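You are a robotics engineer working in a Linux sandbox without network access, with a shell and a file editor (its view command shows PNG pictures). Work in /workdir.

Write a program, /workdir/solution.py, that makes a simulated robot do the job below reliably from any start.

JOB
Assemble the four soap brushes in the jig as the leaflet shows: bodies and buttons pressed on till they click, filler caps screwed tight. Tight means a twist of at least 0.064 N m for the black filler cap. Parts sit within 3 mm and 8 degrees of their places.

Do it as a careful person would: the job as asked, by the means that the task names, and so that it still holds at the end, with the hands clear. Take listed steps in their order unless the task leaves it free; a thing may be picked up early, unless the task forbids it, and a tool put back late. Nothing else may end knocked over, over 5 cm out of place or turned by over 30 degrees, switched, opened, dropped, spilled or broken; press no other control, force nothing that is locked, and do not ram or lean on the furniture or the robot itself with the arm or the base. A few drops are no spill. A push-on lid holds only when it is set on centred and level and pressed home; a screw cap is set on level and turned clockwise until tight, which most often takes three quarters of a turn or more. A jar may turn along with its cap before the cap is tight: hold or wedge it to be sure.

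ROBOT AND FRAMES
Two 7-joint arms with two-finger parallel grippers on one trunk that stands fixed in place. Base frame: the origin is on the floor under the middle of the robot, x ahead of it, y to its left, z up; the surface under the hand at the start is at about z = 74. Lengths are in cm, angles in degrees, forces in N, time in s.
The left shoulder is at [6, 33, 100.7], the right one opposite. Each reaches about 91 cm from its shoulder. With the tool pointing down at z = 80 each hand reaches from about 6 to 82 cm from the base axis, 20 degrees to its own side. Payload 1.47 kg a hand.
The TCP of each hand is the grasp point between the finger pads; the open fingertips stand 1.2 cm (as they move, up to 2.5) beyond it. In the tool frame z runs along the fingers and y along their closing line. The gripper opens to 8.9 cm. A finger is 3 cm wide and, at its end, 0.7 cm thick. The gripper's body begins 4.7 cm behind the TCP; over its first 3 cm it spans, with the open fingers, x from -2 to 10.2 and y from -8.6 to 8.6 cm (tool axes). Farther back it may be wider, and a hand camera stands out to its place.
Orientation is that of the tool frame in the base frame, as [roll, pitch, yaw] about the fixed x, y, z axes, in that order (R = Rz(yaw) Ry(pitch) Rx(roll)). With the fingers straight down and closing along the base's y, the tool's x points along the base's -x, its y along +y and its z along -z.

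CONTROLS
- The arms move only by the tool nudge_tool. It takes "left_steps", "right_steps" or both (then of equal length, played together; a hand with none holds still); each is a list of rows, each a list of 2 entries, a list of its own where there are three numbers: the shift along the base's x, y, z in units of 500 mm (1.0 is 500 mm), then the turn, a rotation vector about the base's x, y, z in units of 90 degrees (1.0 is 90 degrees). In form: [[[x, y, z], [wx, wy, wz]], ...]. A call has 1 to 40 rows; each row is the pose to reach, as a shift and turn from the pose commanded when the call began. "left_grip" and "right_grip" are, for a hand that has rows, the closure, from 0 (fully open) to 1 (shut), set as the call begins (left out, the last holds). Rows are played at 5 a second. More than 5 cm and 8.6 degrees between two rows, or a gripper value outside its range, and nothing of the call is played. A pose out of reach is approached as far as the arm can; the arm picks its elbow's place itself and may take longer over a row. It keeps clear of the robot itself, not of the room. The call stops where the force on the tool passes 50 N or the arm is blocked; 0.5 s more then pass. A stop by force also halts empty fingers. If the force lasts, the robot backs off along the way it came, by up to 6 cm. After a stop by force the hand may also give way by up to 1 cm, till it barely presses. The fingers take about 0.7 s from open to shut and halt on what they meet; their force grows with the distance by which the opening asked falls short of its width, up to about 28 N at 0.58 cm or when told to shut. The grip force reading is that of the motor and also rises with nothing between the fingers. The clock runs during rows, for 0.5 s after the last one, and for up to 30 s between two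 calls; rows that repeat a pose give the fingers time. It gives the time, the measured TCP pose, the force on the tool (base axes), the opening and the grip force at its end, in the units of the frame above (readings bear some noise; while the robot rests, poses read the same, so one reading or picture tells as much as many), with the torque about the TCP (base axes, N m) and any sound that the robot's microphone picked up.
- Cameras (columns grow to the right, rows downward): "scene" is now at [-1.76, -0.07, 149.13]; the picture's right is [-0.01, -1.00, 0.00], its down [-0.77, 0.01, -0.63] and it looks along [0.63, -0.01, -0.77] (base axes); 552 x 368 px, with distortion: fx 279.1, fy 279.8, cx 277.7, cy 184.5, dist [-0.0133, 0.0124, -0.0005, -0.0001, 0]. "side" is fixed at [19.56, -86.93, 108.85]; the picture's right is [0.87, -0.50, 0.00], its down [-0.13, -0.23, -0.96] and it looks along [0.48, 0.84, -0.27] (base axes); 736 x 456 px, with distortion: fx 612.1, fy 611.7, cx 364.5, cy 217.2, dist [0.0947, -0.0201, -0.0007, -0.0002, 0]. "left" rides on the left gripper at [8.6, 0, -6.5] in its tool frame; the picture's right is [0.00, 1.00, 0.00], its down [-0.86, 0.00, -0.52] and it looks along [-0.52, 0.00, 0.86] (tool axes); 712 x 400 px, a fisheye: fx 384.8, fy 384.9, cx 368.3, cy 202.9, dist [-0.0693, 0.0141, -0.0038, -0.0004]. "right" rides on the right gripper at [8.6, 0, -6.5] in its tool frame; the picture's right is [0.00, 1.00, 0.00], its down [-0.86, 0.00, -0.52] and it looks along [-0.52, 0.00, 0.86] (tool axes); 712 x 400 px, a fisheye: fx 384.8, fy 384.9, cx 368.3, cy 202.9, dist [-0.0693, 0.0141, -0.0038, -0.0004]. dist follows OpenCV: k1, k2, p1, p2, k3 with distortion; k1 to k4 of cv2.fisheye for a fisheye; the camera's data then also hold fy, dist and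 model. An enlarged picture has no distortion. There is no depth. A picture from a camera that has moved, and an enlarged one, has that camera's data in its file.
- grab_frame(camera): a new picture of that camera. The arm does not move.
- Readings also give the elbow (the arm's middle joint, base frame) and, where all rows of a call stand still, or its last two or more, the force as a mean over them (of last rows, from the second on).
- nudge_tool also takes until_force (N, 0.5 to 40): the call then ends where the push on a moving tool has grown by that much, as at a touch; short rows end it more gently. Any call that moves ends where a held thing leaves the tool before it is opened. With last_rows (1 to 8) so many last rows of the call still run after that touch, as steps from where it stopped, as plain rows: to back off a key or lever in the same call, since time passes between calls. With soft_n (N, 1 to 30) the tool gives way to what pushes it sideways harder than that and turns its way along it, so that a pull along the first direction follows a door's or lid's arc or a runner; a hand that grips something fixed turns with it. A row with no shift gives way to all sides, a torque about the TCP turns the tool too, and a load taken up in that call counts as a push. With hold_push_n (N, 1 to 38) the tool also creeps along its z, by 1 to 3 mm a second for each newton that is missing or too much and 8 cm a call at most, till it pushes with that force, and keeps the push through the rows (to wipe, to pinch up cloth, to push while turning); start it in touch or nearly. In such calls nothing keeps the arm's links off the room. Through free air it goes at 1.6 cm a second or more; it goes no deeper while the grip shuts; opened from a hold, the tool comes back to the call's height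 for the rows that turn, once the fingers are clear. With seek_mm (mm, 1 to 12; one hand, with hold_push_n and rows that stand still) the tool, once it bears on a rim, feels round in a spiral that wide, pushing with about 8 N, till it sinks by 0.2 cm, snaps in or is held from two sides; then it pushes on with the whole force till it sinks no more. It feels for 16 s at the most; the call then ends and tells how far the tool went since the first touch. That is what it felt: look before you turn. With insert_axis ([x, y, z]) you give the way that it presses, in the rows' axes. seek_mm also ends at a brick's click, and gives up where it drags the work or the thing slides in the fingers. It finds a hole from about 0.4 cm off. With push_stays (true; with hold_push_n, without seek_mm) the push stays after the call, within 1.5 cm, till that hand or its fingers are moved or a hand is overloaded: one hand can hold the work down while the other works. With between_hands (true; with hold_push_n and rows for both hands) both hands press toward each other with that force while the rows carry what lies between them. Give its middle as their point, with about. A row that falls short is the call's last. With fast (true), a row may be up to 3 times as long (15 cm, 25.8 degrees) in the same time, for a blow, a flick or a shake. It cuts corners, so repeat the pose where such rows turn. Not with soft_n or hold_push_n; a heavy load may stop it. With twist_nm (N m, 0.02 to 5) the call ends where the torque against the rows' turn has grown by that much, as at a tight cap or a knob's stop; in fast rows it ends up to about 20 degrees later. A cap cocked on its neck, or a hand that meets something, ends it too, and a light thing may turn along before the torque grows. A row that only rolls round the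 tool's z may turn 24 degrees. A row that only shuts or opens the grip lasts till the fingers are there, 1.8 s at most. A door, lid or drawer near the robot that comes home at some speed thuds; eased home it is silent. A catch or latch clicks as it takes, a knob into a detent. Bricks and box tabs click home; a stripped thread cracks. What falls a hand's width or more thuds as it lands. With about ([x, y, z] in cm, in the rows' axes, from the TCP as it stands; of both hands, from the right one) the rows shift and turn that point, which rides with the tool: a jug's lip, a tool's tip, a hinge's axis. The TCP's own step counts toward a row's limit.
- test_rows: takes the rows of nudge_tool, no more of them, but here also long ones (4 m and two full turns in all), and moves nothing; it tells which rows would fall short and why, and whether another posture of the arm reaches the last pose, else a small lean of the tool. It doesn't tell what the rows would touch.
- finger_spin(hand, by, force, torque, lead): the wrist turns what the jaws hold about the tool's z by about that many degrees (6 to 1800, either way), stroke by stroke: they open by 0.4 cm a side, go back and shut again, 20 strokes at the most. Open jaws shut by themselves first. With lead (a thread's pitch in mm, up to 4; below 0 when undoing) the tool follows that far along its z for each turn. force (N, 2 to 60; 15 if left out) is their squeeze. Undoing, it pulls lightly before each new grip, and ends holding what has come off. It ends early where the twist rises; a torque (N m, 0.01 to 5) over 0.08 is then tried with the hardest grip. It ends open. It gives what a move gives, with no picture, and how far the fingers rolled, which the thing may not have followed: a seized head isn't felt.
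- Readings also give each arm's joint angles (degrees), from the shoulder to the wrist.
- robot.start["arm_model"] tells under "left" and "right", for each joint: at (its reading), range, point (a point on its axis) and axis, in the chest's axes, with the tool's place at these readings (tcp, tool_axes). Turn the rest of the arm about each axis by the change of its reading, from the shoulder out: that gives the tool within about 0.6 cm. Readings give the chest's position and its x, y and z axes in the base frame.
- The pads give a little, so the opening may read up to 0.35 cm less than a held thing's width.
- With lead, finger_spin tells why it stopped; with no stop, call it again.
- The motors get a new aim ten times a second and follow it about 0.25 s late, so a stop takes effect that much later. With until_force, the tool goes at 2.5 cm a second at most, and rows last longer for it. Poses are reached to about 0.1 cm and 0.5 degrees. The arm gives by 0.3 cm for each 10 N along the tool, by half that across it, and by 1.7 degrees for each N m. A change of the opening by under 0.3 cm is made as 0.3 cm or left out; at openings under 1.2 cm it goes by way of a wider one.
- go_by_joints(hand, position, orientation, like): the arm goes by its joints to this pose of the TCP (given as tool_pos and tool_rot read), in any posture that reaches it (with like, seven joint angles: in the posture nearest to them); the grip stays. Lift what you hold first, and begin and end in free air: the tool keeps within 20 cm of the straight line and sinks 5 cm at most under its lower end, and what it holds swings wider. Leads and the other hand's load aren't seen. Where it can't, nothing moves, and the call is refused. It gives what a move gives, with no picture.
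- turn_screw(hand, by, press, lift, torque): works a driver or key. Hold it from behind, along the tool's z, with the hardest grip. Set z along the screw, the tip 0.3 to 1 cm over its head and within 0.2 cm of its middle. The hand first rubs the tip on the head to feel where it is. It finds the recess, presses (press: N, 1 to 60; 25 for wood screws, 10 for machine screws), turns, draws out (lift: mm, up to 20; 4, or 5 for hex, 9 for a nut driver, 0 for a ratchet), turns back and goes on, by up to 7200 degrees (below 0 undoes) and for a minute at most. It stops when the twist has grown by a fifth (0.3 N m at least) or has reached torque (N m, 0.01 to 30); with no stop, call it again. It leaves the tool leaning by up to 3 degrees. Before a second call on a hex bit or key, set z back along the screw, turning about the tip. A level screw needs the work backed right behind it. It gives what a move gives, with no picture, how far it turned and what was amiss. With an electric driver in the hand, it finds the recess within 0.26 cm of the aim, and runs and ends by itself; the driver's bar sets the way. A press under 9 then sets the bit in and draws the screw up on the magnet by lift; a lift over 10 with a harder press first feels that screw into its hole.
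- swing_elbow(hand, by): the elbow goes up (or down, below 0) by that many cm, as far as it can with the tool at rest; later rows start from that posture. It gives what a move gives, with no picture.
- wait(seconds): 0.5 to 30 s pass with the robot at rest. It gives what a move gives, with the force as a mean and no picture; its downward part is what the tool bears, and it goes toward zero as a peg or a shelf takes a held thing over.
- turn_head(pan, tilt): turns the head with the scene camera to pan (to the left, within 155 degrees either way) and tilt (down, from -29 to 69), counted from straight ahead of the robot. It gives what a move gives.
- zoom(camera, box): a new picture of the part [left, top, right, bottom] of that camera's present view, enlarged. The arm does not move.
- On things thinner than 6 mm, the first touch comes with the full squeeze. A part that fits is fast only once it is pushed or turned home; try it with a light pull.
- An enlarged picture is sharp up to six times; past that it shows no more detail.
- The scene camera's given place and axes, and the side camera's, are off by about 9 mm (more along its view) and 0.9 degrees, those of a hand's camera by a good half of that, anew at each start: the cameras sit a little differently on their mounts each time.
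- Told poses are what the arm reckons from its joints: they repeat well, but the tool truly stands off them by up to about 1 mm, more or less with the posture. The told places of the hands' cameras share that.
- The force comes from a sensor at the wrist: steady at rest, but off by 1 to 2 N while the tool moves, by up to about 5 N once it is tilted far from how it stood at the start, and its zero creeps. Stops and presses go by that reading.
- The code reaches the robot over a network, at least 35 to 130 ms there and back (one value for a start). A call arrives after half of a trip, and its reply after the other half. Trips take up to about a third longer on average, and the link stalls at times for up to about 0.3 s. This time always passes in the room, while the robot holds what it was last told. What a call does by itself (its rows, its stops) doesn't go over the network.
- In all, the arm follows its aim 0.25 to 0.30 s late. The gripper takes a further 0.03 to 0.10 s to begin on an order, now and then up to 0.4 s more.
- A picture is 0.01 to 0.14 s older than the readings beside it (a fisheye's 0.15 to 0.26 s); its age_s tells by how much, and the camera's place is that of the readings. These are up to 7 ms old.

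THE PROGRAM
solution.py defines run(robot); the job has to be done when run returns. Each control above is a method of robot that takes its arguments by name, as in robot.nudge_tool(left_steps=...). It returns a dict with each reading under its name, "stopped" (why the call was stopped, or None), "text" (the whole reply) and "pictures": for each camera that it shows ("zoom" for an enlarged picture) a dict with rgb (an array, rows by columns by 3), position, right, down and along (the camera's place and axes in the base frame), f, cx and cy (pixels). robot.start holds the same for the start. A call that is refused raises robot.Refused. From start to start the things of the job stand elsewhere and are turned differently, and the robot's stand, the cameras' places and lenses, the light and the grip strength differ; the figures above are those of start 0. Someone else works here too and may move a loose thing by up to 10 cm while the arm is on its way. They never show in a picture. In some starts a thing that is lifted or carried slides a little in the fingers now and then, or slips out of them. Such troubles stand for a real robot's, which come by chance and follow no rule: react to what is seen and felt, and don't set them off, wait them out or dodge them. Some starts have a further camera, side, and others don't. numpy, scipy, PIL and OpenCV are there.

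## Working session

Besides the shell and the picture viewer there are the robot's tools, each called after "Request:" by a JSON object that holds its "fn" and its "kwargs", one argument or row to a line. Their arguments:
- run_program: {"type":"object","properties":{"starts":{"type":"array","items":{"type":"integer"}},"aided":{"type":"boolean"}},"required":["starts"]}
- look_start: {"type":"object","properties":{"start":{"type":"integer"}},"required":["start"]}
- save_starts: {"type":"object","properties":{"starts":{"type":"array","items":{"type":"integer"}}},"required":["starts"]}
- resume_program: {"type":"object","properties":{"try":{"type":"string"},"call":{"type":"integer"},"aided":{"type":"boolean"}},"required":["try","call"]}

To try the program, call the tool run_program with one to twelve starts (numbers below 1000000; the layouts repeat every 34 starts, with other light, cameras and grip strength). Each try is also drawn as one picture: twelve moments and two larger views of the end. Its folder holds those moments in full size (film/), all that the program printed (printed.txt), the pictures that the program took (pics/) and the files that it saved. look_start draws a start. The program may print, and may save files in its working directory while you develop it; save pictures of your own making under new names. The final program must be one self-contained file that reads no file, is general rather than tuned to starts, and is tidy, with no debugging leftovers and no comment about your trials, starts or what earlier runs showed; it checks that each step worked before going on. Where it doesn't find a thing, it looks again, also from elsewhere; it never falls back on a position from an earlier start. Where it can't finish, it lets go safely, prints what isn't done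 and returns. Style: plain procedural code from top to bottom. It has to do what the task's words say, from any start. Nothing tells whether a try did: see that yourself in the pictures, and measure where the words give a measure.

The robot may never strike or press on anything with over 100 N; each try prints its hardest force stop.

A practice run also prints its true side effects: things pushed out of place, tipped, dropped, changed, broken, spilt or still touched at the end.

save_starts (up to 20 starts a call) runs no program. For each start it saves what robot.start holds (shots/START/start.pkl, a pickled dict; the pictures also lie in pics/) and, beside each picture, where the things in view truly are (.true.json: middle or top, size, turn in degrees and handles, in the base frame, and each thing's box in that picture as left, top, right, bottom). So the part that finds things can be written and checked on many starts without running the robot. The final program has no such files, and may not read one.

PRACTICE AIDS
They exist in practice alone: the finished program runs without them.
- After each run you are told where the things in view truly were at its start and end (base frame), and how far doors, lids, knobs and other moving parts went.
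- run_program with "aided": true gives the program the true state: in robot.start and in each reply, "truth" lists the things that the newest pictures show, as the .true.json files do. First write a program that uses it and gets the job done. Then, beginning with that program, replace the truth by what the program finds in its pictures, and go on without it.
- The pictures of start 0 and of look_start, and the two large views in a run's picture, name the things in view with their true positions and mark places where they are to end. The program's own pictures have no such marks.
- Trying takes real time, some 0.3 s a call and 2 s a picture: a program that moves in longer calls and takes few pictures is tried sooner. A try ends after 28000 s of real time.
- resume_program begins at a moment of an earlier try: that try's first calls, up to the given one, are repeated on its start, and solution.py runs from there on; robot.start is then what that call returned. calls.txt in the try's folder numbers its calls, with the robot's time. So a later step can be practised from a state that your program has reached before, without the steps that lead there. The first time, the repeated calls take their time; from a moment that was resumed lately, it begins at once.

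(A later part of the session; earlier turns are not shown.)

```bash
cd /workdir; cat src/45_stock.py src/50_plan.py
```

```text
# ---------------------------------------------------------------- finding the loose parts

SEEN_HEIGHT = {"pad": 2.0, "body": 1.5, "plunger": 2.0, "button": 0.8, "cap": 0.75}
LOOKS = {"pad": (2.8, 18), "body": (8.8, 26), "plunger": (1.5, 17), "button": (1.5, 17), "cap": (1.5, 17)}


def new_part(kind, colour, place, yaw=0.0, score=1.0):
    """A part that is thought to stand upright with its middle over a place."""
    pose = pose_of([*place[:2], height_at(state["ground"], place)], state["bench"][:3, :3] @ turn("z", yaw))
    return {"kind": kind, "colour": colour, "pose": pose @ pose_of([-MIDDLE[kind][0], 0, 0]), "score": score,
            "measured": False, "placed": False, "failed": [], "relays": 0, "presses": 0}


def alike(part, others):
    return [other for other in others if (other["kind"], other["colour"]) == (part["kind"], part["colour"])]


def near_any(part, others):
    return any(np.linalg.norm(middle_of(part) - middle_of(other)) < 1.7 for other in alike(part, others))


def covered(view, frame, corner, cell, shape, blocks):
    """Where the blocks hide a level grid from a camera."""
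    mask, eye = np.zeros(shape, np.uint8), carried(inverse(frame), view["pose"][:3, 3])
    for block in blocks:
        rays = carried(inverse(frame), block) - eye
        flat = eye[:2] - rays[:, :2] * eye[2] / rays[:, 2:]
        cv2.fillConvexPoly(mask, cv2.convexHull(np.int32(np.rint((flat - corner) / cell))[:, ::-1].copy()), 1)
    return mask


def peaks(score, least, apart):
    """Cells where a score tops its surroundings, the best first."""
    score, found = score.copy(), []
    while score.max() > least and len(found) < 8:
        row, column = np.unravel_index(score.argmax(), score.shape)
        found.append((float(score.max()), row, column))
        cv2.circle(score, (int(column), int(row)), apart, 0, -1)
    return found


def blobs(mask, size):
    """How much of a square of this size a mask fills, not counting long lines such as the mat's edge."""
    lines = [cv2.morphologyEx(blur(mask, 1.5), cv2.MORPH_OPEN, np.ones(shape)) for shape in ((1, 55), (55, 1))]
    return cv2.blur(mask - 0.7 * np.maximum(*lines), (size, size))


def spot_parts(view, xs, ys):
    """Loose parts that a picture shows in an area of the bench, with rough poses."""
    cell, bench = 0.1, state["bench"]
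    frame = bench @ pose_of([0, 0, -0.5])
    grid = floor_grid(frame, xs, ys, 0, cell)
    image = from_above(view, grid)

    def hidden(blocks, margin):
        mask = covered(view, frame, np.array([xs[0], ys[0]]), cell, grid.shape[:2], blocks)
        return cv2.dilate(mask, np.ones((margin, margin), np.uint8)) > 0

    def sighting(kind, colour, score, row, column, yaw=0.0):
        eye, place = view["pose"][:3, 3], grid[int(row), int(column)]
        for _ in range(2):
            place = eye + (place - eye) * (height_at(state["ground"], place) + SEEN_HEIGHT[kind] - eye[2]) / (place - eye)[2]
        return new_part(kind, colour, place, yaw, score)

    done = [block for part in state["parts"] if part["placed"] for block in blocks_of(part)]
    tags = [carried(bench, box_corners((-4.3, -3.1), (y - 1.5, y + 1.5), (0,))) for y in STATION_Y]
    free = ~hidden(done + tags + [carried(bench, block) for block in BINS + LEAFLET[:1]], 9) & (image.sum(-1) > 0)
    found, coloured = [], np.zeros(free.shape, np.uint8)
    for colour in BRUSH_COLOURS:
        mask = cv2.morphologyEx(np.uint8(colour_mask(image, colour) * free > 0.5), cv2.MORPH_OPEN, np.ones((5, 5)))
        for contour in cv2.findContours(mask, cv2.RETR_EXTERNAL, cv2.CHAIN_APPROX_SIMPLE)[0]:
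            (column, row), sides, angle = cv2.minAreaRect(contour)
            area, length = cv2.contourArea(contour) * cell ** 2, max(sides) * cell
            if area > 2.5:
                kind = "body" if length > 9 else "pad"
                yaw = 90 - angle if sides[0] > sides[1] else -angle
                found.append(sighting(kind, colour, min(area / 10, 1), row, column, yaw))
                cv2.drawContours(coloured, [contour], 0, 1, -1)
    orange = colour_mask(image, "orange") * free
    found += [sighting("button", "orange", *peak) for peak in peaks(cv2.blur(orange, (17, 17)), 0.4, 19)]

    jig = hidden([carried(bench, block) for block in [PLATE] + FENCES + CRADLES], 7)
    mat = hidden([carried(bench, MAT)], 1) & free & ~jig
    plain = np.where(jig[..., None] | ~free[..., None], np.median(image[mat], axis=0) if mat.any() else 0, image)
    backdrop = cv2.medianBlur(np.uint8(np.clip(plain, 0, 255)), 71).astype(np.float32)
    free &= ~jig & ~hidden([block for part in found for block in blocks_of(part)], 7) & (coloured == 0)
    dark = ramp(image[..., 0] / (backdrop[..., 0] + 1), 0.8, 0.62) * free
    dark *= ramp(image[..., 0] / (image[..., 2] + 6), 1.45, 1.2)
    dark *= 1 - 0.4 * hidden([carried(bench, block) for block in HOLDERS], 1)
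    found += [sighting("cap", "black", *peak) for peak in peaks(blobs(dark, 19), 0.4, 19)]
    bright = ramp(image.min(-1) / (cv2.dilate(backdrop.min(-1), np.ones((41, 41))) + 1), 1.05, 1.45) * free
    found += [sighting("plunger", "white", *peak) for peak in peaks(blobs(bright, 9), 0.2, 22)]
    return found


def settled(part, pose):
    """A measured pose, made exactly level and set on the ground if it nearly is. A round part's y is level."""
    kind, lean = part["kind"], angle_between(pose[:3, 2], UP)
    if kind in ROUND:
        pose = pose_of(pose[:3, 3], turn("z", heading(pose[:3, 2])) @ turn("y", lean))
    excess = lean - 90 * round(lean / 90)
    if abs(excess) > {"body": 1.5, "pad": 4}.get(kind, 7):
        return pose
    middle, rotation = carried(pose, MIDDLE[kind]), turn(unit(np.cross(UP, pose[:3, 2])), -excess) @ pose[:3, :3]
    pose = pose_of(middle - rotation @ MIDDLE[kind], rotation)
    gap = carried(pose, np.vstack(BLOCKS[kind]))[:, 2].min() - height_at(state["ground"], middle)
    return shifted(pose, -gap * UP) if abs(gap) < 0.4 else pose


def locate(part, slack=1.7):
    """Measures a part within slack of its rough place, from two or three sides. Returns whether it is there."""
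    (radius, distance), place = LOOKS[part["kind"]], middle_of(part)
    part["measured"], hand, views = False, nearer_hand(place), []
    for _ in range(3):
        view = look(hand, place, radius + slack, distance + slack - 1.7, views)
        views += [view] if view else []
        if view and len(views) > 1:
            pose, share = fit_loose(views, part, slack)
            log("locate", part["kind"], part["colour"], hand, place, slack, "->", desc(pose), "share", share, versus(part, pose))
            if share <= 0.6 or DUMP_ALL: dump(part["kind"], views=views, part=part, slack=slack)  # DEV
            if share > 0.6:
                part.update(pose=settled(part, pose), measured=True)
                return slack < 2 or locate(part)
    return False


def examine(sightings):
    """Takes new sightings into the list of parts, looks closely at what is unsure and strikes off what isn't there."""
    for sighting in sorted(sightings, key=lambda part: -part["score"]):
        if not near_any(sighting, state["parts"]):
            state["parts"].append(sighting)
    unsure = [part for part in state["parts"] if not part["measured"]]
    for part in sorted(unsure, key=lambda part: (-min(part["score"], 0.7), -middle_of(part)[1])):
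        known = [other for other in alike(part, state["parts"]) if other["measured"]]
        if len(known) >= (4 if part["kind"] in ROUND else 1) or not locate(part):
            state["parts"] = [other for other in state["parts"] if other is not part]


def survey():
    """Brings the list of loose parts up to date with the head's pictures."""
    park()
    sightings = []
    for xs, ys in (((-32, 26), (-56, 4)), ((-32, 26), (-4, 46))):
        view = take("scene", carried(state["bench"], box_corners(xs, ys, (FLOOR_Z, 1))))
        sightings += spot_parts(view, xs, ys)
        dump("survey", views=[view], xs=xs, ys=ys)  # DEV
    log("survey", [(kind, sum(part["kind"] == kind for part in sightings)) for kind in KINDS])
    for part in state["parts"]:
        if not part["placed"] and not near_any(part, sightings):
            part.update(measured=False, score=2.0)
    examine(sightings)


def loose(kind, colour):
    return [part for part in state["parts"]
            if (part["kind"], part["colour"]) == (kind, colour) and part["measured"] and not part["placed"]]


def search(kind, colour):
    """Looks for a missing part with the head, then closely where it was lost and in the jig, then everywhere."""
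    survey()
    places = [middle_of(lost) for lost in alike({"kind": kind, "colour": colour}, state["lost"])[::-1]]
    for place in places + [carried(state["bench"], [x, y, 0]) for y in (-10, 0, 10) for x in (0, 11)]:
        guess = new_part(kind, colour, place)
        if not loose(kind, colour) and locate(guess, 6):
            state["parts"].append(guess)
    for y in (-28, -46, -10, 8, 26, 40):
        for x in (10, -8, -26):
            place = carried(state["bench"], [x, y, MAT_Z])
            view = None if loose(kind, colour) else look(nearer_hand(place), place, 15, 32)
            if view:
                examine(spot_parts(view, (x - 11, x + 11), (y - 11, y + 11)))


# ---------------------------------------------------------------- choosing how to hold a part
# A hold is a pose of the tool in a part's frame. A grip names the point that is held, the hand's
# spin about the part, the width there, and how much worse than the best grip it is.

GRIPS = {
    "pad": [((0, 0, 1.85), 0, 3.0, 0.0), ((0, 0, 1.85), 90, 4.6, 0.5)],
    "body": [((x, 0, 1.2), spin, width, cost) for x, width, cost in ((0, 3.4, 0.0), (4.8, 2.7, 1.5), (10.6, 3.0, 2.5))
             for spin in (0, 180)],
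    "plunger": [((0, 0, 1.8), 0, 1.2, 0.0), ((0, 0, 1.2), 0, 1.2, 0.7), ((0, 0, 2.1), 0, 1.2, 1.5)],
    "button": [((0, 0, 0.65), 0, 2.2, 0.0), ((0, 0, 0.4), 0, 2.2, 2.0), ((0, 0, 0.9), 0, 2.2, 2.0)],
    "cap": [((0, 0, 0.7), 0, 2.17, 0.0), ((0, 0, 0.4), 0, 2.17, 2.0), ((0, 0, 1.0), 0, 2.17, 2.0)],
}
SPINS = {kind: np.array([pose_of(rotation=turn("z", spin)) for spin in range(0, 360, step)])
         for kind, step in zip(KINDS, (180, 360, 15, 15, 15))}
SEATS = {"pad": (0, 0, 0), "body": (0, 0, 2.2), "plunger": (0, 0, 2.6), "button": (0, 0, 4.15), "cap": (NECK_X, 0, 4.2)}
FINGER_GAP = 0.9
STROKE = 96


def seat_of(hand, kind, station):
    """Where a part belongs, in one hand's reckoning."""
    return state["jig"][hand] @ pose_of(np.add(SEATS[kind], [0, STATION_Y[station], 0]))


def holds_of(kind):
    """All holds on a kind of part, with the points and widths that they grip and how insecure they are."""
    tilts = range(-20, 56, 5) if kind == "body" else range(-180, 180, 5)
    holds = []
    for point, spin, width, cost in GRIPS[kind]:
        for rotation in (tool_rotation(spin, tilt) for tilt in tilts):
            for across in (0, -0.6, 0.6, -0.9, 0.9, -1.2, 1.2):
                for depth in (0.15, 0.3, 0.42, 0.6):
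                    insecurity = cost + 0.35 * abs(across) + 2.5 * ramp(min(depth, 1.5 - abs(across)), 0.65, 0.1) ** 2
                    hold = pose_of(point - rotation @ [across, 0, fingertip(width) - depth], rotation)
                    holds.append((hold, point, width, insecurity))
    return [np.array(column, float) for column in zip(*holds)]


def pose_costs(hand, poses, widths, maps, own_map, gap=FINGER_GAP):
    """How awkward and cramped poses are; one row for each hold. The hand must also clear the part itself."""
    costs = strain(hand, poses)
    for width in set(widths):
        for index in np.array_split(np.argwhere(np.isfinite(costs) & (widths == width)[:, None]), 8):
            index = tuple(index.T)
            fingers = carried(poses[index], finger_points(width, width + gap))
            room = [np.min(fingers[..., 2] - height_at(heights, fingers), axis=-1) for heights in maps]
            blocked = (room[0] < 0.14) | (clearance(poses[index], hand_points(width + gap), own_map) < 0.3)
            costs[index] += np.where(blocked, np.inf, 1.5 * (room[1] < 0.1) + 0.5 * (room[2] < 0.1))
    return costs


def pick_options(hand, part, holds, widths):
    """For each hold, the best pose to take a part with, its cost and the opening to come with.

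    Poses like failed ones cost more. A pad that is hard to get at may be taken askew: the fingers turn it.
    """
    maps, own_map, poses, costs, gaps = obstacles(part), obstacles()[1], [], [], []
    for skew in (0, 14, -14, 28, -28) if part["kind"] == "pad" else (0,):
        gap = FINGER_GAP + abs(skew) * 0.075
        poses.append(part["pose"] @ pose_of(rotation=turn("z", skew)) @ SPINS[part["kind"]] @ holds[:, None])
        askew = np.where(widths < 4, 1 + abs(skew) / 10, np.inf)[:, None] if skew else 0
        costs.append(pose_costs(hand, poses[-1], widths, maps, own_map, gap) + askew)
        gaps += [gap] * len(SPINS[part["kind"]])
    poses, costs = np.concatenate(poses, axis=1), np.concatenate(costs, axis=1)
    for failed_hand, failed in part["failed"]:
        costs += 3 * (failed_hand == hand) * ramp(np.sum(poses[..., :3, :3] * failed[:3, :3], axis=(-1, -2)), 2.5, 3)
    best = costs.argmin(1)
    return poses[np.arange(len(holds)), best], costs.min(1), widths + np.array(gaps)[best]


def seat_options(hand, part, seat, holds, widths):
    """For each hold, the best spin of a part on its seat and its cost. A cap needs room for a stroke."""
    kind, maps = part["kind"], obstacles(part)
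    poses = shifted(seat, UP * (0.6 if kind == "plunger" else 0)) @ SPINS[kind] @ holds[:, None]
    costs = pose_costs(hand, poses, widths, maps, maps[1])
    if kind == "cap":
        costs = np.mean([np.roll(costs, step, 1) for step in range(STROKE // 15 + 1)], axis=0)
    return SPINS[kind][costs.argmin(1)], costs.min(1)


def lean_cost(kind, lean):
    """The cost of letting a part go at a lean: it should fall upright, else on its side, else on its head."""
    safe = {"pad": 22, "body": 6, "plunger": 11}.get(kind, 31)
    return np.min([np.where(np.abs(lean - rest) <= limit, cost + 4 * np.abs(lean - rest) / limit, np.inf)
                   for rest, limit, cost in ((0, safe, 0), (90, 17, 18), (180, 6, 50))], axis=0)


def resting_options(kind, holds, widths):
    """For each hold, the tool's best tilt for setting the part down, how far it then drops, and the cost."""
    tilts, drops, costs = np.arange(-35, 56, 5), [], []
    for tilt in tilts:
        poses = pose_of(rotation=tool_rotation(0, tilt)) @ inverse(holds)
        lowest = carried(poses, np.vstack(BLOCKS[kind]))[..., 2].min(1)
        tips = -fingertip(widths) * np.cos(np.radians(tilt)) - 1.5 * abs(np.sin(np.radians(tilt)))
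        drops.append(np.maximum(lowest + 0.15 - tips, 0))
        costs.append(np.where(drops[-1] > 0.45, np.inf, 8 * drops[-1] + (tilt / (25 if tilt < 0 else 40)) ** 2)
                     + lean_cost(kind, angle_between(poses[:, :3, 2], UP)))
    best = np.argmin(costs, axis=0)
    return tilts[best], np.array(drops)[best, np.arange(len(holds))], np.min(costs, axis=0)


def resting_place(hand, part, hold, width, seat_costs):
    """A free place on the table that suits this hand and the one that takes the part on. Gives pose and cost."""
    kind, bench = part["kind"], state["bench"]
    (tilt,), (drop,), (cost,) = resting_options(kind, hold[None], np.array([width]))
    corners = np.vstack(BLOCKS[kind] + [MIDDLE[kind]])
    spots = floor_grid(bench, (-25, -11), (-24, 25), FLOOR_Z + drop, 4).reshape(-1, 1, 3)
    poses = np.array([pose_of(rotation=tool_rotation(yaw, tilt)) for yaw in range(0, 360, 15)]) @ inverse(hold)
    placed = carried(poses, corners)
    poses = np.tile(poses, (len(spots), 1, 1, 1))
    poses[..., :3, 3] += spots - np.column_stack([placed[:, -1, :2], placed[..., 2].min(1)])
    maps = obstacles(part)
    costs = cost + pose_costs(hand, poses @ hold, np.full(len(spots), width), maps, maps[2])
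    crowded = cv2.dilate(maps[2], np.ones((31, 31)))
    costs += np.where(height_at(crowded, carried(poses, corners)).max(-1) > spots[..., 2] + 0.1, np.inf, 0)
    if angle_between(poses[0, 0, :3, 2], UP) > 45:
        costs += (wrap(heading(poses[..., :3, 2]) - heading(SHOULDER[hand] - spots)) / 90) ** 2
    elif kind == "body":
        costs += (wrap(heading(poses[..., :3, 0]) - heading(bench[:3, 0])) / 80) ** 2
    upright = np.array([pose_of(spot + 3 * UP, tool_rotation(0)) for spot in spots[:, 0]])
    costs += np.min([seat_costs[other] + strain(other, upright) for other in HANDS], axis=0)[:, None]
    return poses[np.unravel_index(costs.argmin(), costs.shape)] @ hold, costs.min()


def plan_for(parts, station):
    """The best way to go on with one of these parts: straight to its seat, or first to a resting place.

    A part that lies close to the seat would be in the way of the others, so it is the only choice.
    """
    kind, plans, relays, seat_costs = parts[0]["kind"], [], [], {}
    place = seat_of(HANDS[0], kind, station)[:3, 3]
    parts = sorted(parts, key=lambda part: np.linalg.norm(middle_of(part) - place))
    parts = parts[:1] if np.linalg.norm((middle_of(parts[0]) - place)[:2]) < 4 else parts
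    holds, points, widths, insecurity = holds_of(kind)
    resting = resting_options(kind, holds, widths)[2]
    for hand in HANDS:
        seating = seat_options(hand, parts[0], seat_of(hand, kind, station), holds, widths)[1]
        seat_costs[hand] = np.min(seating + insecurity)
        for part in parts:
            poses, costs, openings = pick_options(hand, part, holds, widths)
            costs += insecurity + 0.4 * (hand != state["busy"])
            for found, onward in ((plans, seating), (relays, resting)):
                best = np.argmin(costs + onward)
                if np.isfinite(costs[best] + onward[best]):
                    found.append({"cost": costs[best] + (seating[best] if found is plans else 2 + 3 * part["relays"]),
                                  "direct": found is plans, "hand": hand, "part": part, "pick": poses[best],
                                  "hold": holds[best], "point": points[best], "width": widths[best],
                                  "opening": openings[best], "seat costs": seat_costs})
    if all(plan["cost"] > 7 for plan in plans) and not on_thread(parts[0], station):
        for plan in relays:
            plan["cost"] += resting_place(plan["hand"], plan["part"], plan["hold"], plan["width"], seat_costs)[1]
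        plans += [plan for plan in relays if np.isfinite(plan["cost"])]
    return min(plans, key=lambda plan: plan["cost"], default=None)
```

```bash
cd /workdir; cat src/60_hands.py src/65_seat.py src/70_run.py
```

```text
# ---------------------------------------------------------------- taking and carrying a part

HOVER = 3.2


def level_axes(pose):
    """Level axes whose x points to the side of the tool's camera."""
    return turn("z", lean_and_yaw(pose)[1])


def lifted(pose, height):
    """A pose raised without the fingers moving along their closing line."""
    return shifted(pose, height * unit(UP - pose[:3, 1] * pose[2, 1]))


def picture_of(hand, *things):
    """An enlarged picture of the given pairs of a model and its pose."""
    points = np.vstack([carried(pose, model["edges"][::5, :3]) for model, pose in things])
    return take(hand, np.vstack([around(point, 1.0) for point in points]))


def tare(hand):
    """Takes the present force and torque as those of a tool that touches nothing."""
    state["zero"] = np.array([reading(hand, "contact_force"), reading(hand, "ft_torque")]) @ tool_pose(hand)[:3, :3]


def load_on(hand):
    """The force and the torque on the tool since it was tared."""
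    return np.array([reading(hand, "contact_force"), reading(hand, "ft_torque")]) - state["zero"] @ tool_pose(hand)[:3, :3].T


def holding(plan):
    return abs(reading(plan["hand"], "width") - plan["width"]) < 0.4


def find_again(part, slack=None):
    """Looks for a part that is not where it was thought to be: first close by, then with the head."""
    part.update(measured=False, placed=False, score=2.0)
    if not (slack and locate(part, slack)):
        state["lost"].append(dict(part))
        survey()


def lose(plan):
    """Goes after a part that has left the fingers."""
    hand, part = plan["hand"], plan["part"]
    log("LOST", part["kind"], tool_pose(hand)[:3, 3], state["reply"]["stopped"], reading(hand, "width"))
    place = carried(tool_pose(hand) @ part["grasp"], MIDDLE[part["kind"]])
    part.update(new_part(part["kind"], part["colour"], place))
    let_go(hand, plan["opening"])
    find_again(part)


def grip(plan):
    """Shuts the fingers on a part, after checking from just above that it is still there. Returns if it is held."""
    hand, part = plan["hand"], plan["part"]
    if travel(hand, lifted(plan["pick"], HOVER), width=plan["opening"] + 1, settle=2):
        log("NO WAY to pick", state["reply"]["stopped"], tool_pose(hand)[:3, 3], reading(hand, "joint angles"))
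        part["failed"].append((hand, plan["pick"]))
        return False
    model = model_of(part["kind"], part["colour"])
    view = picture_of(hand, (model, part["pose"]))
    pose, share = fit_near(view, model, part["pose"], (0.5, 0.5, 0), (0.15, 0.3, 0.02, 0.3, 0.3, 2),
                           level_axes(plan["pick"]))
    log("hover", part["kind"], hand, desc(pose), "moved", pose[:3, 3] - part["pose"][:3, 3], "share", share, versus(part, pose))
    if share < 0.6 or DUMP_ALL: dump("hover", views=[view], part=part, things=[(model, part["pose"])], fits=[pose])  # DEV
    if share < 0.5:
        before = middle_of(part)
        find_again(part)
        if np.linalg.norm(middle_of(part) - before) < 0.3:
            part["failed"].append((hand, plan["pick"]))
        return False
    goal = pose @ inverse(part["pose"]) @ plan["pick"]
    part["failed"].append((hand, goal))
    move(hand, lifted(goal, HOVER - 0.5), width=plan["opening"], settle=1)
    tare(hand)
    blocked = play(hand, between(hand, state["aim"][hand], goal, step=0.5) + [goal], until_force=6)
    log("down", bool(blocked), tool_pose(hand)[:3, 3] - goal[:3, 3], load_on(hand)[0])
    if not blocked or tool_pose(hand)[2, 3] < goal[2, 3] + 0.1:
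        grasp = inverse(tool_pose(hand)) @ goal @ inverse(plan["hold"])
        part["grasp"] = shifted(grasp, [0, -carried(grasp, plan["point"])[1], 0])
        set_width(hand, 0)
        log("shut", reading(hand, "width"), reading(hand, "finger_force"), load_on(hand)[0])
        if holding(plan):
            return True
    log("GRIP FAILED")
    let_go(hand, plan["opening"])
    find_again(part, 1.7)
    return False


def carry(plan, goal):
    """Takes the held part to a pose of the tool. Returns whether it got there."""
    for _ in range(2):
        stopped = holding(plan) and travel(plan["hand"], goal, load=plan["part"], settle=2)
        if stopped: log("CARRY stopped", stopped[:60], tool_pose(plan["hand"])[:3, 3] - goal[:3, 3], reading(plan["hand"], "joint angles"))  # DEV
        if stopped != "fell short":
            break
    return not stopped and holding(plan)


def push(hand, force, lowest):
    """Goes down till it pushes with a force, hears a click or is at the lowest height.

    A light push gives way sideways; a firm one keeps its line, although the arm bends under it.
    """
    line, steady, state["clicked"] = tool_pose(hand)[:2, 3], 0, False
    for _ in range(40):
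        felt, place = load_on(hand)[0], tool_pose(hand)[:3, 3]
        side = 0.012 * felt[:2] * ramp(np.linalg.norm(felt[:2]), 0.5, 1.0) + 0.7 * (force > 10) * (line - place[:2])
        steady = steady + 1 if felt[2] > force - 1.5 else 0
        log("     push", place, felt, "room", place[2] - lowest, state["clicked"])
        if state["clicked"] or place[2] < lowest + 0.03 or steady > (0 if force > 10 or side @ side < 2e-4 else 3):
            break
        down = min(np.clip((force - felt[2]) / 22, 0, 0.25), place[2] - lowest + 0.05)
        if play(hand, [shifted(state["aim"][hand], [*side, -down])], loaded=True):
            break


def unload(hand):
    """Commands the pose that the arm is bent to, so that it stops pushing."""
    play(hand, [pose_of(tool_pose(hand)[:3, 3], state["aim"][hand][:3, :3])], loaded=True)


def let_go(hand, opening):
    """Takes the load off, opens the fingers and lifts them clear."""
    unload(hand)
    set_width(hand, opening)
    move(hand, lifted(state["aim"][hand], HOVER), step=1.5, settle=2)


def set_down(plan):
    """Puts the held part on a free place of the table and measures how it has come to lie."""
    hand, part = plan["hand"], plan["part"]
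    goal, cost = resting_place(hand, part, inverse(part["grasp"]), plan["width"], plan["seat costs"])
    log("SET DOWN", desc(goal @ part["grasp"]), cost)
    if not (np.isfinite(cost) and carry(plan, shifted(goal, 0.6 * UP))):
        goal = plan["pick"]
        carry(plan, shifted(goal, 0.6 * UP))
    if not holding(plan):
        return lose(plan)
    tare(hand)
    push(hand, 3, goal[2, 3] - 0.4)
    part.update(pose=tool_pose(hand) @ part["grasp"], relays=part["relays"] + 1, failed=[])
    let_go(hand, plan["width"] + 2.5)
    find_again(part, 3)


# ---------------------------------------------------------------- putting a part on its seat
# Heights above the seat: a part clears the jig at ENTRY, and below CAUGHT it cannot be resting on a rim.

ENTRY = {"pad": 1.35, "body": 1.4, "plunger": 1.9, "button": 1.2, "cap": 1.1}
CAUGHT = {"pad": 0.3, "body": 0.25, "plunger": 1.42, "button": 0.45, "cap": 0.72}
PECKS = [(0, 0), (0.16, 0), (-0.16, 0), (0, 0.14), (0, -0.14), (0.32, 0), (-0.32, 0)]
PITCH, THREAD = 0.3, 720
TIGHT = 0.13


def support_of(kind, station):
    """The kind and the model of what a part is set on."""
    colour = state["colours"][station]
    if kind == "body":
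        return "pad", model_of("pad", colour)
    if kind == "button":
        return "plunger", model_of("plunger", "white", above=1.7)
    return "body", model_of("body", colour, xs=(-9, 4) if kind == "plunger" else (7.5, 99), above=1.5)


def sight_seat(plan, station):
    """Looks at the held part and its seat together. Corrects the grasp and returns the seat, or None."""
    hand, part, kind = plan["hand"], plan["part"], plan["part"]["kind"]
    seat = seat_of(hand, kind, station)
    spin = seat_options(hand, part, seat, plan["hold"][None], np.array([plan["width"]]))[0][0]
    goal = seat @ spin @ inverse(part["grasp"])
    axes = level_axes(goal)
    side = np.sign((SHOULDER[hand] - goal[:3, 3]) @ axes[:, 1])
    if not carry(plan, shifted(goal, axes @ ([-2, 5.5 * side, 4.2] if kind == "body" else [-4, 0, 3.0]))):
        return None
    tool = tool_pose(hand)
    things = [(model_of(kind, part["colour"]), tool @ part["grasp"])]
    if kind != "pad":
        below, support = support_of(kind, station)
        things.append((support, seat_of(hand, below, station)))
    view = picture_of(hand, *things)

    pose, share = fit_near(view, *things[0], (0.3, 0, 0.7), (0.07, 0.03, 0.2, 0.5, 5, 0.7), axes, range(-16, 17, 8))
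    if share < 0.55:
        wider = fit_near(view, *things[0], (0.8, 0, 0.9), (0.5, 0.03, 0.5, 0.5, 20, 0.7), axes, range(-40, 41, 8))
        log("in hand, wider", share, desc(wider[0]), wider[1])
        pose, share = wider if wider[1] > share + 0.15 else (pose, share)
    log("in hand", desc(pose), "moved", (pose[:3, 3] - things[0][1][:3, 3]) @ axes, "share", share, versus(part, pose))
    fits = [pose]  # DEV
    if share > 0.35:
        part["grasp"] = inverse(tool) @ pose
    if kind != "pad":
        pose, share = fit_near(view, *things[1], (0.6, 0.6, 0), (0.3, 0.3, 0.01, 0.1, 0.1, 1), axes)
        log("support", desc(pose), "moved", pose[:3, 3] - things[1][1][:3, 3], "share", share, versus({"kind": below}, pose))
        fits.append(pose)  # DEV
        if share > 0.4:
            seat = pose_of(carried(pose @ inverse(things[1][1]), seat[:3, 3]), seat[:3, :3])
    dump("seat", views=[view], part=part, things=things, fits=fits, axes=axes)  # DEV
    return seat @ spin


def set_on(plan, station):
    """Lowers the held part till its seat has caught it, trying places close by. Returns the seat, or None."""
    hand, part, kind = plan["hand"], plan["part"], plan["part"]["kind"]
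    for pecks in (PECKS[:1], PECKS[:5], PECKS):
        seat = sight_seat(plan, station)
        if seat is None:
            return None
        goal = seat @ inverse(part["grasp"])
        for peck in pecks:
            above = shifted(goal, level_axes(goal) @ [*peck, ENTRY[kind]])
            over = shifted(above, UP * max(0, tool_pose(hand)[2, 3] - above[2, 3]))
            if move(hand, over, above, step=2, settle=1) or not holding(plan):
                break
            tare(hand)
            log("  above", truth_of(part))
            push(hand, 4.5, goal[2, 3] + (0.9 if kind == "plunger" else -0.3))
            height = tool_pose(hand)[2, 3] - goal[2, 3]
            log("peck", kind, peck, "height", height, "gave way", (tool_pose(hand)[:3, 3] - above[:3, 3])[:2])
            if height < CAUGHT[kind]:
                return shifted(seat, [*(tool_pose(hand) @ part["grasp"] - seat)[:2, 3], 0])
            move(hand, above)
    return None


def on_seat(part, station):
    """Whether a part's pose has it caught by its seat in a station."""
    kind = part["kind"]
    offset = inverse(seat_of(HANDS[0], kind, station)) @ part["pose"]
    askew = {"pad": abs(wrap(2 * heading(offset[:3, 0]))) / 2, "body": abs(heading(offset[:3, 0]))}.get(kind, 0)
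    return (np.linalg.norm(offset[:2, 3]) < 0.55 and -0.5 < offset[2, 3] < CAUGHT[kind] + 0.15
            and angle_between(offset[:3, 2], UP) < 8 and askew < 6)


def on_thread(part, station):
    """Whether a part is a cap that has taken its thread, so that lifting it would lift the brush."""
    return part["kind"] == "cap" and on_seat(part, station) and state["turned"][station] > 0


def check_seat(hand, part, station):
    """Measures a part that has just been let go on its seat, and goes after it if it is not there."""
    kind, expected = part["kind"], part["pose"]
    model = model_of(kind, part["colour"], above=1.7 if kind == "plunger" else -1)
    for first in (True, False):
        radius, distance = LOOKS[kind]
        view = picture_of(hand, (model, expected)) if first else look(hand, middle_of(part), radius + 1, distance)
        if view:
            part["pose"], share = fit_near(view, model, expected, (0.3, 0.3, 0.7), (0.1, 0.2, 0.5, 3, 3, 3),
                                           level_axes(tool_pose(hand)))
            log("seated?", desc(part["pose"]), "off", part["pose"][:3, 3] - expected[:3, 3], "share", share, versus(part, part["pose"]))
            dump("seated", views=[view], part=part, things=[(model, expected)], fits=[part["pose"]])  # DEV
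            if share > 0.5 and on_seat(part, station):
                return
    log("NOT SEATED")
    find_again(part, 3)


def press_home(part, station):
    """Presses a part that is on its seat with the shut fingertips. Returns whether it is then fast."""
    kind = part["kind"]
    top = [0.8, 0, 2.0] if kind == "body" else [0, 0, np.vstack(BLOCKS[kind])[:, 2].max()]
    options = []
    for hand in HANDS:
        seat = seat_of(hand, kind, station)
        point = np.array([*carried(part["pose"], top)[:2], carried(seat, top)[2]])
        for tilt in (0, 10):
            rotations = [tool_rotation(yaw, tilt) for yaw in range(0, 360, 15)]
            poses = np.array([pose_of(point - rotation[:, 2] * fingertip(0), rotation) for rotation in rotations])
            costs = strain(hand, poses) + tilt + 2 * (hand != state["busy"])
            options.append((costs.min(), hand, poses[costs.argmin()], max(0, part["pose"][2, 3] - seat[2, 3])))
    _, hand, goal, proud = min(options, key=lambda option: option[0])
    part["presses"] += 1
    if travel(hand, shifted(goal, UP * (proud + 1.5)), width=0.25):
        return False
    move(hand, shifted(goal, UP * (proud + 0.4)), settle=1)
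    tare(hand)
    for force in (22, 32, 42):
        push(hand, force, goal[2, 3] - 0.5)
        height = tool_pose(hand)[2, 3] - goal[2, 3]
        fast = abs(height) < 0.25 and load_on(hand)[0, 2] > 15 if kind == "plunger" else state["clicked"]
        log("pressed", hand, force, load_on(hand)[0], "height", height, fast, truth_of(part))
        if fast and (kind != "plunger" or height < 0.05):
            break
    unload(hand)
    move(hand, shifted(goal, UP * HOVER), width=3.5, step=1.5, settle=2)
    if not fast:
        check_seat(hand, part, station)
    return fast


def turned_about(pose, centre, angle):
    return pose_of(centre, turn("z", angle)) @ pose_of(-centre) @ pose


def twist_on(plan):
    """The torque with which the held cap resists being turned clockwise, in N m."""
    force, torque = load_on(plan["hand"])
    lever = tool_pose(plan["hand"])[:3, :3] @ plan["part"]["grasp"][:3, 3] / 100
    return (torque - np.cross(lever, force))[2]


def swing_round(plan, angle, shift, **options):
    """Turns the hand clockwise about the cap's axis while shifting it. Returns how far it turned."""
    hand, start = plan["hand"], state["aim"][plan["hand"]]
    centre, before = carried(start, plan["part"]["grasp"][:3, 3]), lean_and_yaw(tool_pose(hand))[1]
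    play(hand, [shifted(turned_about(start, centre, -angle * share), shift * share)
                for share in np.linspace(0, 1, int(abs(angle) / 6.5) + 2)[1:]], **options)
    return wrap(before - lean_and_yaw(tool_pose(hand))[1])


def turn_cap(plan, station, angle, **options):
    """Turns the held cap clockwise with a light push, following its thread. Returns how far it turned."""
    felt = load_on(plan["hand"])[0]
    shift = np.array([*(0.01 * felt[:2]), np.clip((felt[2] - 3) / 40, -0.2, 0.1) - PITCH * angle / 360])
    angle = swing_round(plan, angle, shift, loaded=True, **options)
    state["turned"][station] += angle
    log("     turn", state["turned"][station], carried(tool_pose(plan["hand"]), plan["part"]["grasp"][:3, 3]) - seat_of(plan["hand"], "cap", station)[:3, 3], load_on(plan["hand"])[0], "twist %.3f" % twist_on(plan))
    return angle


def sunk(station):
    """How far a station's cap has gone down its thread."""
    return PITCH * np.clip(state["turned"][station], 0, THREAD) / 360


def regrip(plan, angle, centre):
    """Opens the fingers, turns them clockwise round the cap and shuts them on it where it should now be."""
    hand = plan["hand"]
    unload(hand)
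    set_width(hand, plan["width"] + FINGER_GAP)
    swing_round(plan, angle, centre - carried(state["aim"][hand], plan["part"]["grasp"][:3, 3]))
    tare(hand)
    set_width(hand, 0)


def screw_on(plan, station):
    """Screws the held cap on, stroke by stroke. Returns whether it is tight; if it isn't, it is undone."""
    top = carried(tool_pose(plan["hand"]), plan["part"]["grasp"][:3, 3]) + sunk(station) * UP
    swing, careful = 0.0, 0
    for _ in range(70):
        if not holding(plan) or twist_on(plan) >= TIGHT or state["turned"][station] > 1.5 * THREAD:
            break
        if swing > STROKE - 4:
            regrip(plan, -swing, top - sunk(station) * UP)
            swing = 0.0
        elif careful:
            swing, careful = swing + turn_cap(plan, station, 4), careful - 1
        else:
            swing += turn_cap(plan, station, min(STROKE / 2, STROKE - swing), twist_nm=0.06)
            careful = 8 if state["reply"]["stopped"] else 0
    log("screwed", state["turned"][station], "twist %.3f" % twist_on(plan), holding(plan), truth_of(plan["part"]))
    if holding(plan) and twist_on(plan) >= TIGHT and state["turned"][station] > 0.85 * THREAD:
        return True
    state["turned"][station] = max(state["turned"][station], THREAD + 60)
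    for _ in range(40):
        if not holding(plan) or state["turned"][station] <= 0:
            break
        if swing < 4:
            regrip(plan, STROKE - swing, top - min(sunk(station), 0.3) * UP)
            swing = STROKE
        else:
            swing += turn_cap(plan, station, -min(STROKE / 2, swing))
    return False


# ---------------------------------------------------------------- the job

def bring(plan, station):
    """Takes a part to its seat, or to a resting place on the way. Returns whether it is then fast on its seat."""
    hand, part, kind = plan["hand"], plan["part"], plan["part"]["kind"]
    started = on_thread(part, station)
    if started:
        spin = seat_options(hand, part, part["pose"], plan["hold"][None], np.array([plan["width"]]))[0][0]
        plan["pick"] = part["pose"] @ spin @ plan["hold"]
    if not grip(plan):
        return False
    if started:
        seat = pose_of([*part["pose"][:2, 3], seat_of(hand, kind, station)[2, 3]])
    else:
        move(hand, lifted(state["aim"][hand], 1.5), step=1)
        seat = set_on(plan, station) if plan["direct"] else None
        state["turned"][station] = 0.0
    if seat is None:
        (set_down if holding(plan) else lose)(plan)
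        return False
    home, fast = (seat @ inverse(part["grasp"]))[2, 3], False
    if kind == "cap":
        fast = screw_on(plan, station)
    elif kind != "pad" and plan["point"][0] == 0:
        push(hand, 20, home + (0.6 if kind == "plunger" else -0.3))
        fast = state["clicked"]
    part.update(pose=shifted(seat, UP * max(0, tool_pose(hand)[2, 3] - home)), presses=0)
    let_go(hand, plan["width"] + FINGER_GAP)
    check_seat(hand, part, station)
    return fast


def fit_part(kind, station):
    """Brings one part to its place in a station and makes it fast. Returns whether that worked."""
    colour, dead_ends = ROUND.get(kind, state["colours"][station]), 0
    for _ in range(16):
        if not loose(kind, colour):
            search(kind, colour)
        parts = loose(kind, colour)
        seated = [part for part in parts if on_seat(part, station)]
        pressing = seated and kind != "cap" and (seated[0]["presses"] < 2 or kind == "plunger")
        plan = plan_for(parts, station) if parts and not pressing else None
        if pressing:
            part, fast = seated[0], kind == "pad" or press_home(seated[0], station)
        elif plan:
            log("PLAN", kind, station, plan["hand"], "cost", plan["cost"], plan["direct"], middle_of(plan["part"]), "tool", angle_between(plan["pick"][:3, 2], -UP), "point", plan["point"], "in tool", carried(inverse(plan["hold"]), plan["point"]))
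            part, fast = plan["part"], bring(plan, station)
        else:
            log("NO PLAN", kind, station, len(parts))
            dead_ends, fast = dead_ends + 1, False
            if dead_ends > 1:
                break
            for part in parts:
                part.update(measured=False, score=2.0)
        if fast:
            part.update(placed=True, measured=True, pose=seat_of(HANDS[0], kind, station))
            state["parts"] = [other for other in state["parts"] if other is not part] + [part]
            return True
    return False


def run(robot):
    if not prepare(robot):
        print("Nothing is done: the jig and its labels were not found.")
        return
    stations = list(range(4))
    for kind in KINDS:
        survey()
        for station in list(stations):
            if not fit_part(kind, station):
                print(f"Not done: the {state['colours'][station]} brush, from its {kind} on.")
                stations.remove(station)
    park()
```

```bash
cd /workdir; cat src/dev_log.py dev/build.sh dev/log.sh dev/ck.py dev/lib.py; ls shots runs | head -150; nproc
```

```text
import pickle, time, traceback, os
np.set_printoptions(precision=2, suppress=True, linewidth=200)
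T0 = time.time()
def log(*a):
    with open('log.txt', 'a') as f:
        f.write('%6.1f #%d ' % (state['reply'].get('clock', 0), Spy.calls) + ' '.join(('%.2f' % x) if isinstance(x, (float, np.floating)) else str(x) for x in a) + '\n')
def packed(view):
    v = {k: x for k, x in view.items() if not k.startswith('features')}; w = state['white'][v['camera']]
    v['image'] = cv2.imencode('.png', np.uint8(np.clip(np.rint(v['image'] / w), 0, 255)))[1]; v['white'] = w
    return v
def dump(name, **kw):
    state['n'] = state.get('n', 0) + 1
    kw['views'] = [packed(v) for v in kw.get('views', [])]
    kw['state'] = {k: state[k] for k in ('bench', 'jig', 'parts', 'mount_error', 'white', 'aim', 'colours') if k in state}
    kw['truth'] = Spy.truth
    pickle.dump(kw, open('d%03d_%s.pkl' % (state['n'], name), 'wb'))
    log('      dump d%03d_%s' % (state['n'], name))
def desc(pose):
    return '%s tilt %.1f dir %.0f yaw %.1f' % (pose[:3, 3], angle_between(pose[:3, 2], UP), heading(pose[:3, 2]), heading(pose[:3, 0]))
TRUE_MID = {'pad': [0, 0, 1.3], 'body': [5.35, 0, 1.4], 'plunger': [0, 0, 1.2], 'button': [0, 0, 0.65], 'cap': [0, 0, 0.7]}
def nearest_truth(kind, point):
    T = [t for t in Spy.truth or [] if t['name'].split()[-1] == kind]
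    return min(T, key=lambda t: np.linalg.norm(np.array(t['centre']) - point), default=None)
def versus(part, pose):
    c = carried(pose, TRUE_MID[part['kind']]); t = nearest_truth(part['kind'], c)
    return '' if t is None else '| err %s true tilt %s yaw %s' % (c - t['centre'], t['tilt'], wrap(t['yaw'] + 90))
def truth_of(part):
    c = carried(part['pose'] if part.get('placed', True) or 'grasp' not in part else tool_pose(state['busy']) @ part['grasp'], TRUE_MID[part['kind']]); t = nearest_truth(part['kind'], c)
    return '' if t is None else '| %s %s tilt %s yaw %s' % (part['kind'], t['centre'], t['tilt'], wrap(t['yaw'] + 90))
class Spy:
    calls = 0; truth = None; pics = 0
    def __init__(self, robot): self.robot = robot; self.start = robot.start; self.Refused = robot.Refused; Spy.truth = robot.start.get('truth')
    def __getattr__(self, name):
        def f(**kw):
            r = getattr(self.robot, name)(**kw); Spy.calls += 1; Spy.pics += name in ('zoom', 'grab_frame')
            Spy.truth = r.get('truth', Spy.truth)
            if r.get('stopped'): log('      STOP', name, r['stopped'][:150])
            if 'heard' in r['text']: log('      HEARD', r['text'][r['text'].index('heard'):][:80].replace('\n', ' '))
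            return r
        return f
def checkpoint(name):
    s = {k: v for k, v in state.items() if k not in ('robot', 'ground', 'lowest ground')}
    s['lens'] = {c: dict(v, image=np.zeros(v['image'].shape[:2] + (0,))) for c, v in s['lens'].items()}
    s['reply'] = {k: v for k, v in s['reply'].items() if k != 'pictures'}
    pickle.dump((s, Spy.calls), open('c_%s.pkl' % name, 'wb')); log('CHECKPOINT', name, 'call', Spy.calls, 'real %.0f' % (time.time() - T0), 'pics', Spy.pics)
_fit_part = fit_part
def fit_part(kind, station):
    checkpoint('%s%d' % (kind, station))
    r = _fit_part(kind, station); log('RESULT', kind, station, r)
    if STOP_AT == '%s%d' % (kind, station): raise SystemExit
    return r
_run = run
def run(robot):
    robot = Spy(robot)
    try:
        if RESUME:
            s, Spy.calls = pickle.load(open(RESUME, 'rb')); state.update(s); state['robot'] = robot; state.setdefault('turned', [0.0] * 4)
            state['ground'] = height_map([carried(state['bench'], block) for block in (MAT, PLATE)])
            state['lowest ground'] = cv2.erode(state['ground'], np.ones((9, 9)))
            name = RESUME.split('c_')[-1][:-4]
            if 'experiment' in globals(): return experiment()
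            for kind in KINDS[KINDS.index(name[:-1]):]:
                if kind != name[:-1]: survey()
                for station in range(int(name[-1]) if kind == name[:-1] else 0, 4):
                    if not fit_part(kind, station): print('failed', kind, station); return
            park()
        else:
            _run(robot)
    except SystemExit:
        pass
    except Exception:
        log(traceback.format_exc()); print(traceback.format_exc()[-600:])
    log('END real %.0f' % (time.time() - T0), 'pics', Spy.pics)
#!/bin/bash
# usage: [RESUME=run/c_x.pkl] [STOP=kindN] [ALL=1] [EXP=file] build.sh
cd /workdir
cat src/[0-9]*.py src/dev_log.py $EXP > solution.py
R=None; [ -n "$RESUME" ] && R="'/workdir/runs/$RESUME'"
echo "RESUME = $R; STOP_AT = '$STOP'; DUMP_ALL = ${ALL:-0}" >> solution.py
python -m py_compile solution.py && python -m pyflakes solution.py 2>/dev/null
[ -n "$RESUME" ] && python -c "import pickle;print('resume at call',pickle.load(open('/workdir/runs/$RESUME','rb'))[1])"
exit 0
#!/bin/bash
# usage: log.sh RUN [from-pattern] ; env V=1 shows pushes
f=$(ls -d /workdir/runs/$1* | head -1)/log.txt
P='dump d|   mount|   push|   turn'; [ -n "$V" ] && P='dump d|   mount'
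if [ -n "$2" ]; then sed -n "/$2/,\$p" $f; else cat $f; fi | grep -Ev "$P" | cut -c1-${W:-200}
exec(open('/workdir/dev/lib.py').read())
def ck(f):
    s,c=pickle.load(open('/workdir/runs/'+f,'rb')); state.clear(); state.update(s)
    state['ground']=height_map([carried(state['bench'],b) for b in (MAT,PLATE)])
    state['lowest ground']=cv2.erode(state['ground'],np.ones((9,9)))
    return s
import sys,glob,os,pickle,time; sys.path.insert(0,'/workdir/dev')
from mont import mont
from truth import things
for _f in sorted(glob.glob('/workdir/src/[0-9]*.py')): exec(compile(open(_f).read(),_f,'exec'))
np.set_printoptions(precision=2, suppress=True, linewidth=200)
def log(*a): pass
def load(f):
    d=pickle.load(open(f,'rb'))
    for v in d['views']: v['image']=cv2.imdecode(v['image'],1).astype(np.float32)*v['white']
    for p in d['state'].get('parts',[]): p.setdefault('measured',False); p['colour']=ROUND.get(p['kind'],p['colour'])
    if 'part' in d: d['part']['colour']=ROUND.get(d['part']['kind'],d['part']['colour'])
    state.update(d['state']); state.setdefault('busy',None)
    state['ground']=height_map([carried(state['bench'],b) for b in (MAT,PLATE)])
    state['lowest ground']=cv2.erode(state['ground'],np.ones((9,9)))
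    return d
def bgr(v,g=1.2): return np.uint8(np.clip(v['image'][...,::-1]*g,0,255)).copy()
def overlay(v,shape,pose,im=None,col=(0,0,255),crop=None,size=400):
    im=bgr(v) if im is None else im
    pts,px,n,w=visible_edges(v,shape,pose)
    if crop:
        c=project(v,crop[0]); s=size/2/(crop[1]*magnification(v,crop[0]))
        M=np.float32([[s,0,size/2-s*c[0]],[0,s,size/2-s*c[1]]]); im=cv2.warpAffine(im,M,(size,size),flags=cv2.INTER_CUBIC); px=px*s+M[:,2]
    for q in px: cv2.circle(im,(int(round(q[0]*16)),int(round(q[1]*16))),16,col,-1,cv2.LINE_AA,4)
    return im
def desc(pose):
    return '%s tilt %.1f dir %.0f yaw %.1f'%(pose[:3,3],angle_between(pose[:3,2],UP),heading(pose[:3,2]),heading(pose[:3,0]))
runs:
002_start0
003_start0
005_start0
006_start0
007_start0
008_start0
009_start1
009_start18
009_start2
009_start3
009_start4
009_start8
010_start0
011_start0
011_start3
012_start4
013_start4
013_start6
014_start10
014_start11
014_start6
014_start9
015_start0
015_start1
015_start11
015_start17
015_start18
015_start2
015_start20
015_start21
015_start3
015_start4
015_start5
015_start8
016_start3
017_start0
017_start12
017_start15
017_start16
017_start18
017_start2
017_start20
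017_start21
017_start3
017_start7
017_start8
017_start9
018_start3

shots:
0
1
10
11
12
13
14
15
16
17
18
19
2
20
21
22
23
3
4
5
6
7
8
9
2
```

```bash
cd /workdir; ls runs/018_start3 runs/017_start16 | head -60; grep -h -i "out of reach" runs/018_start3/*.txt | cut -c1-400 | head -8; head -c 1500 runs/017_start16/calls.txt
```

```text
runs/017_start16:
calls.txt
film
film.png
log.txt
pics
printed.txt
solution.py

runs/018_start3:
calls.txt
film
film.png
log.txt
pics
printed.txt
solution.py
1 5.0 s nudge_tool
2 6.4 s nudge_tool
3 7.4 s go_by_joints
4 12.4 s nudge_tool
5 13.6 s nudge_tool
6 14.6 s go_by_joints
7 14.6 s grab_frame
8 14.7 s zoom
9 17.8 s go_by_joints
10 21.4 s nudge_tool
11 21.5 s grab_frame
12 25.7 s nudge_tool
13 25.8 s grab_frame
14 28.4 s nudge_tool
15 28.5 s grab_frame
16 31.0 s nudge_tool
17 31.0 s grab_frame
18 33.9 s nudge_tool
19 33.9 s grab_frame
20 36.3 s nudge_tool
21 36.4 s grab_frame
22 40.1 s nudge_tool
23 42.1 s go_by_joints
24 44.0 s go_by_joints
25 46.9 s nudge_tool
26 46.9 s grab_frame
27 51.2 s nudge_tool
28 51.2 s grab_frame
29 53.9 s nudge_tool
30 54.1 s grab_frame
31 56.5 s nudge_tool
32 56.6 s grab_frame
33 59.4 s nudge_tool
34 59.5 s grab_frame
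35 61.9 s nudge_tool
36 62.0 s grab_frame
37 65.2 s nudge_tool
38 67.2 s go_by_joints
39 67.3 s zoom
```

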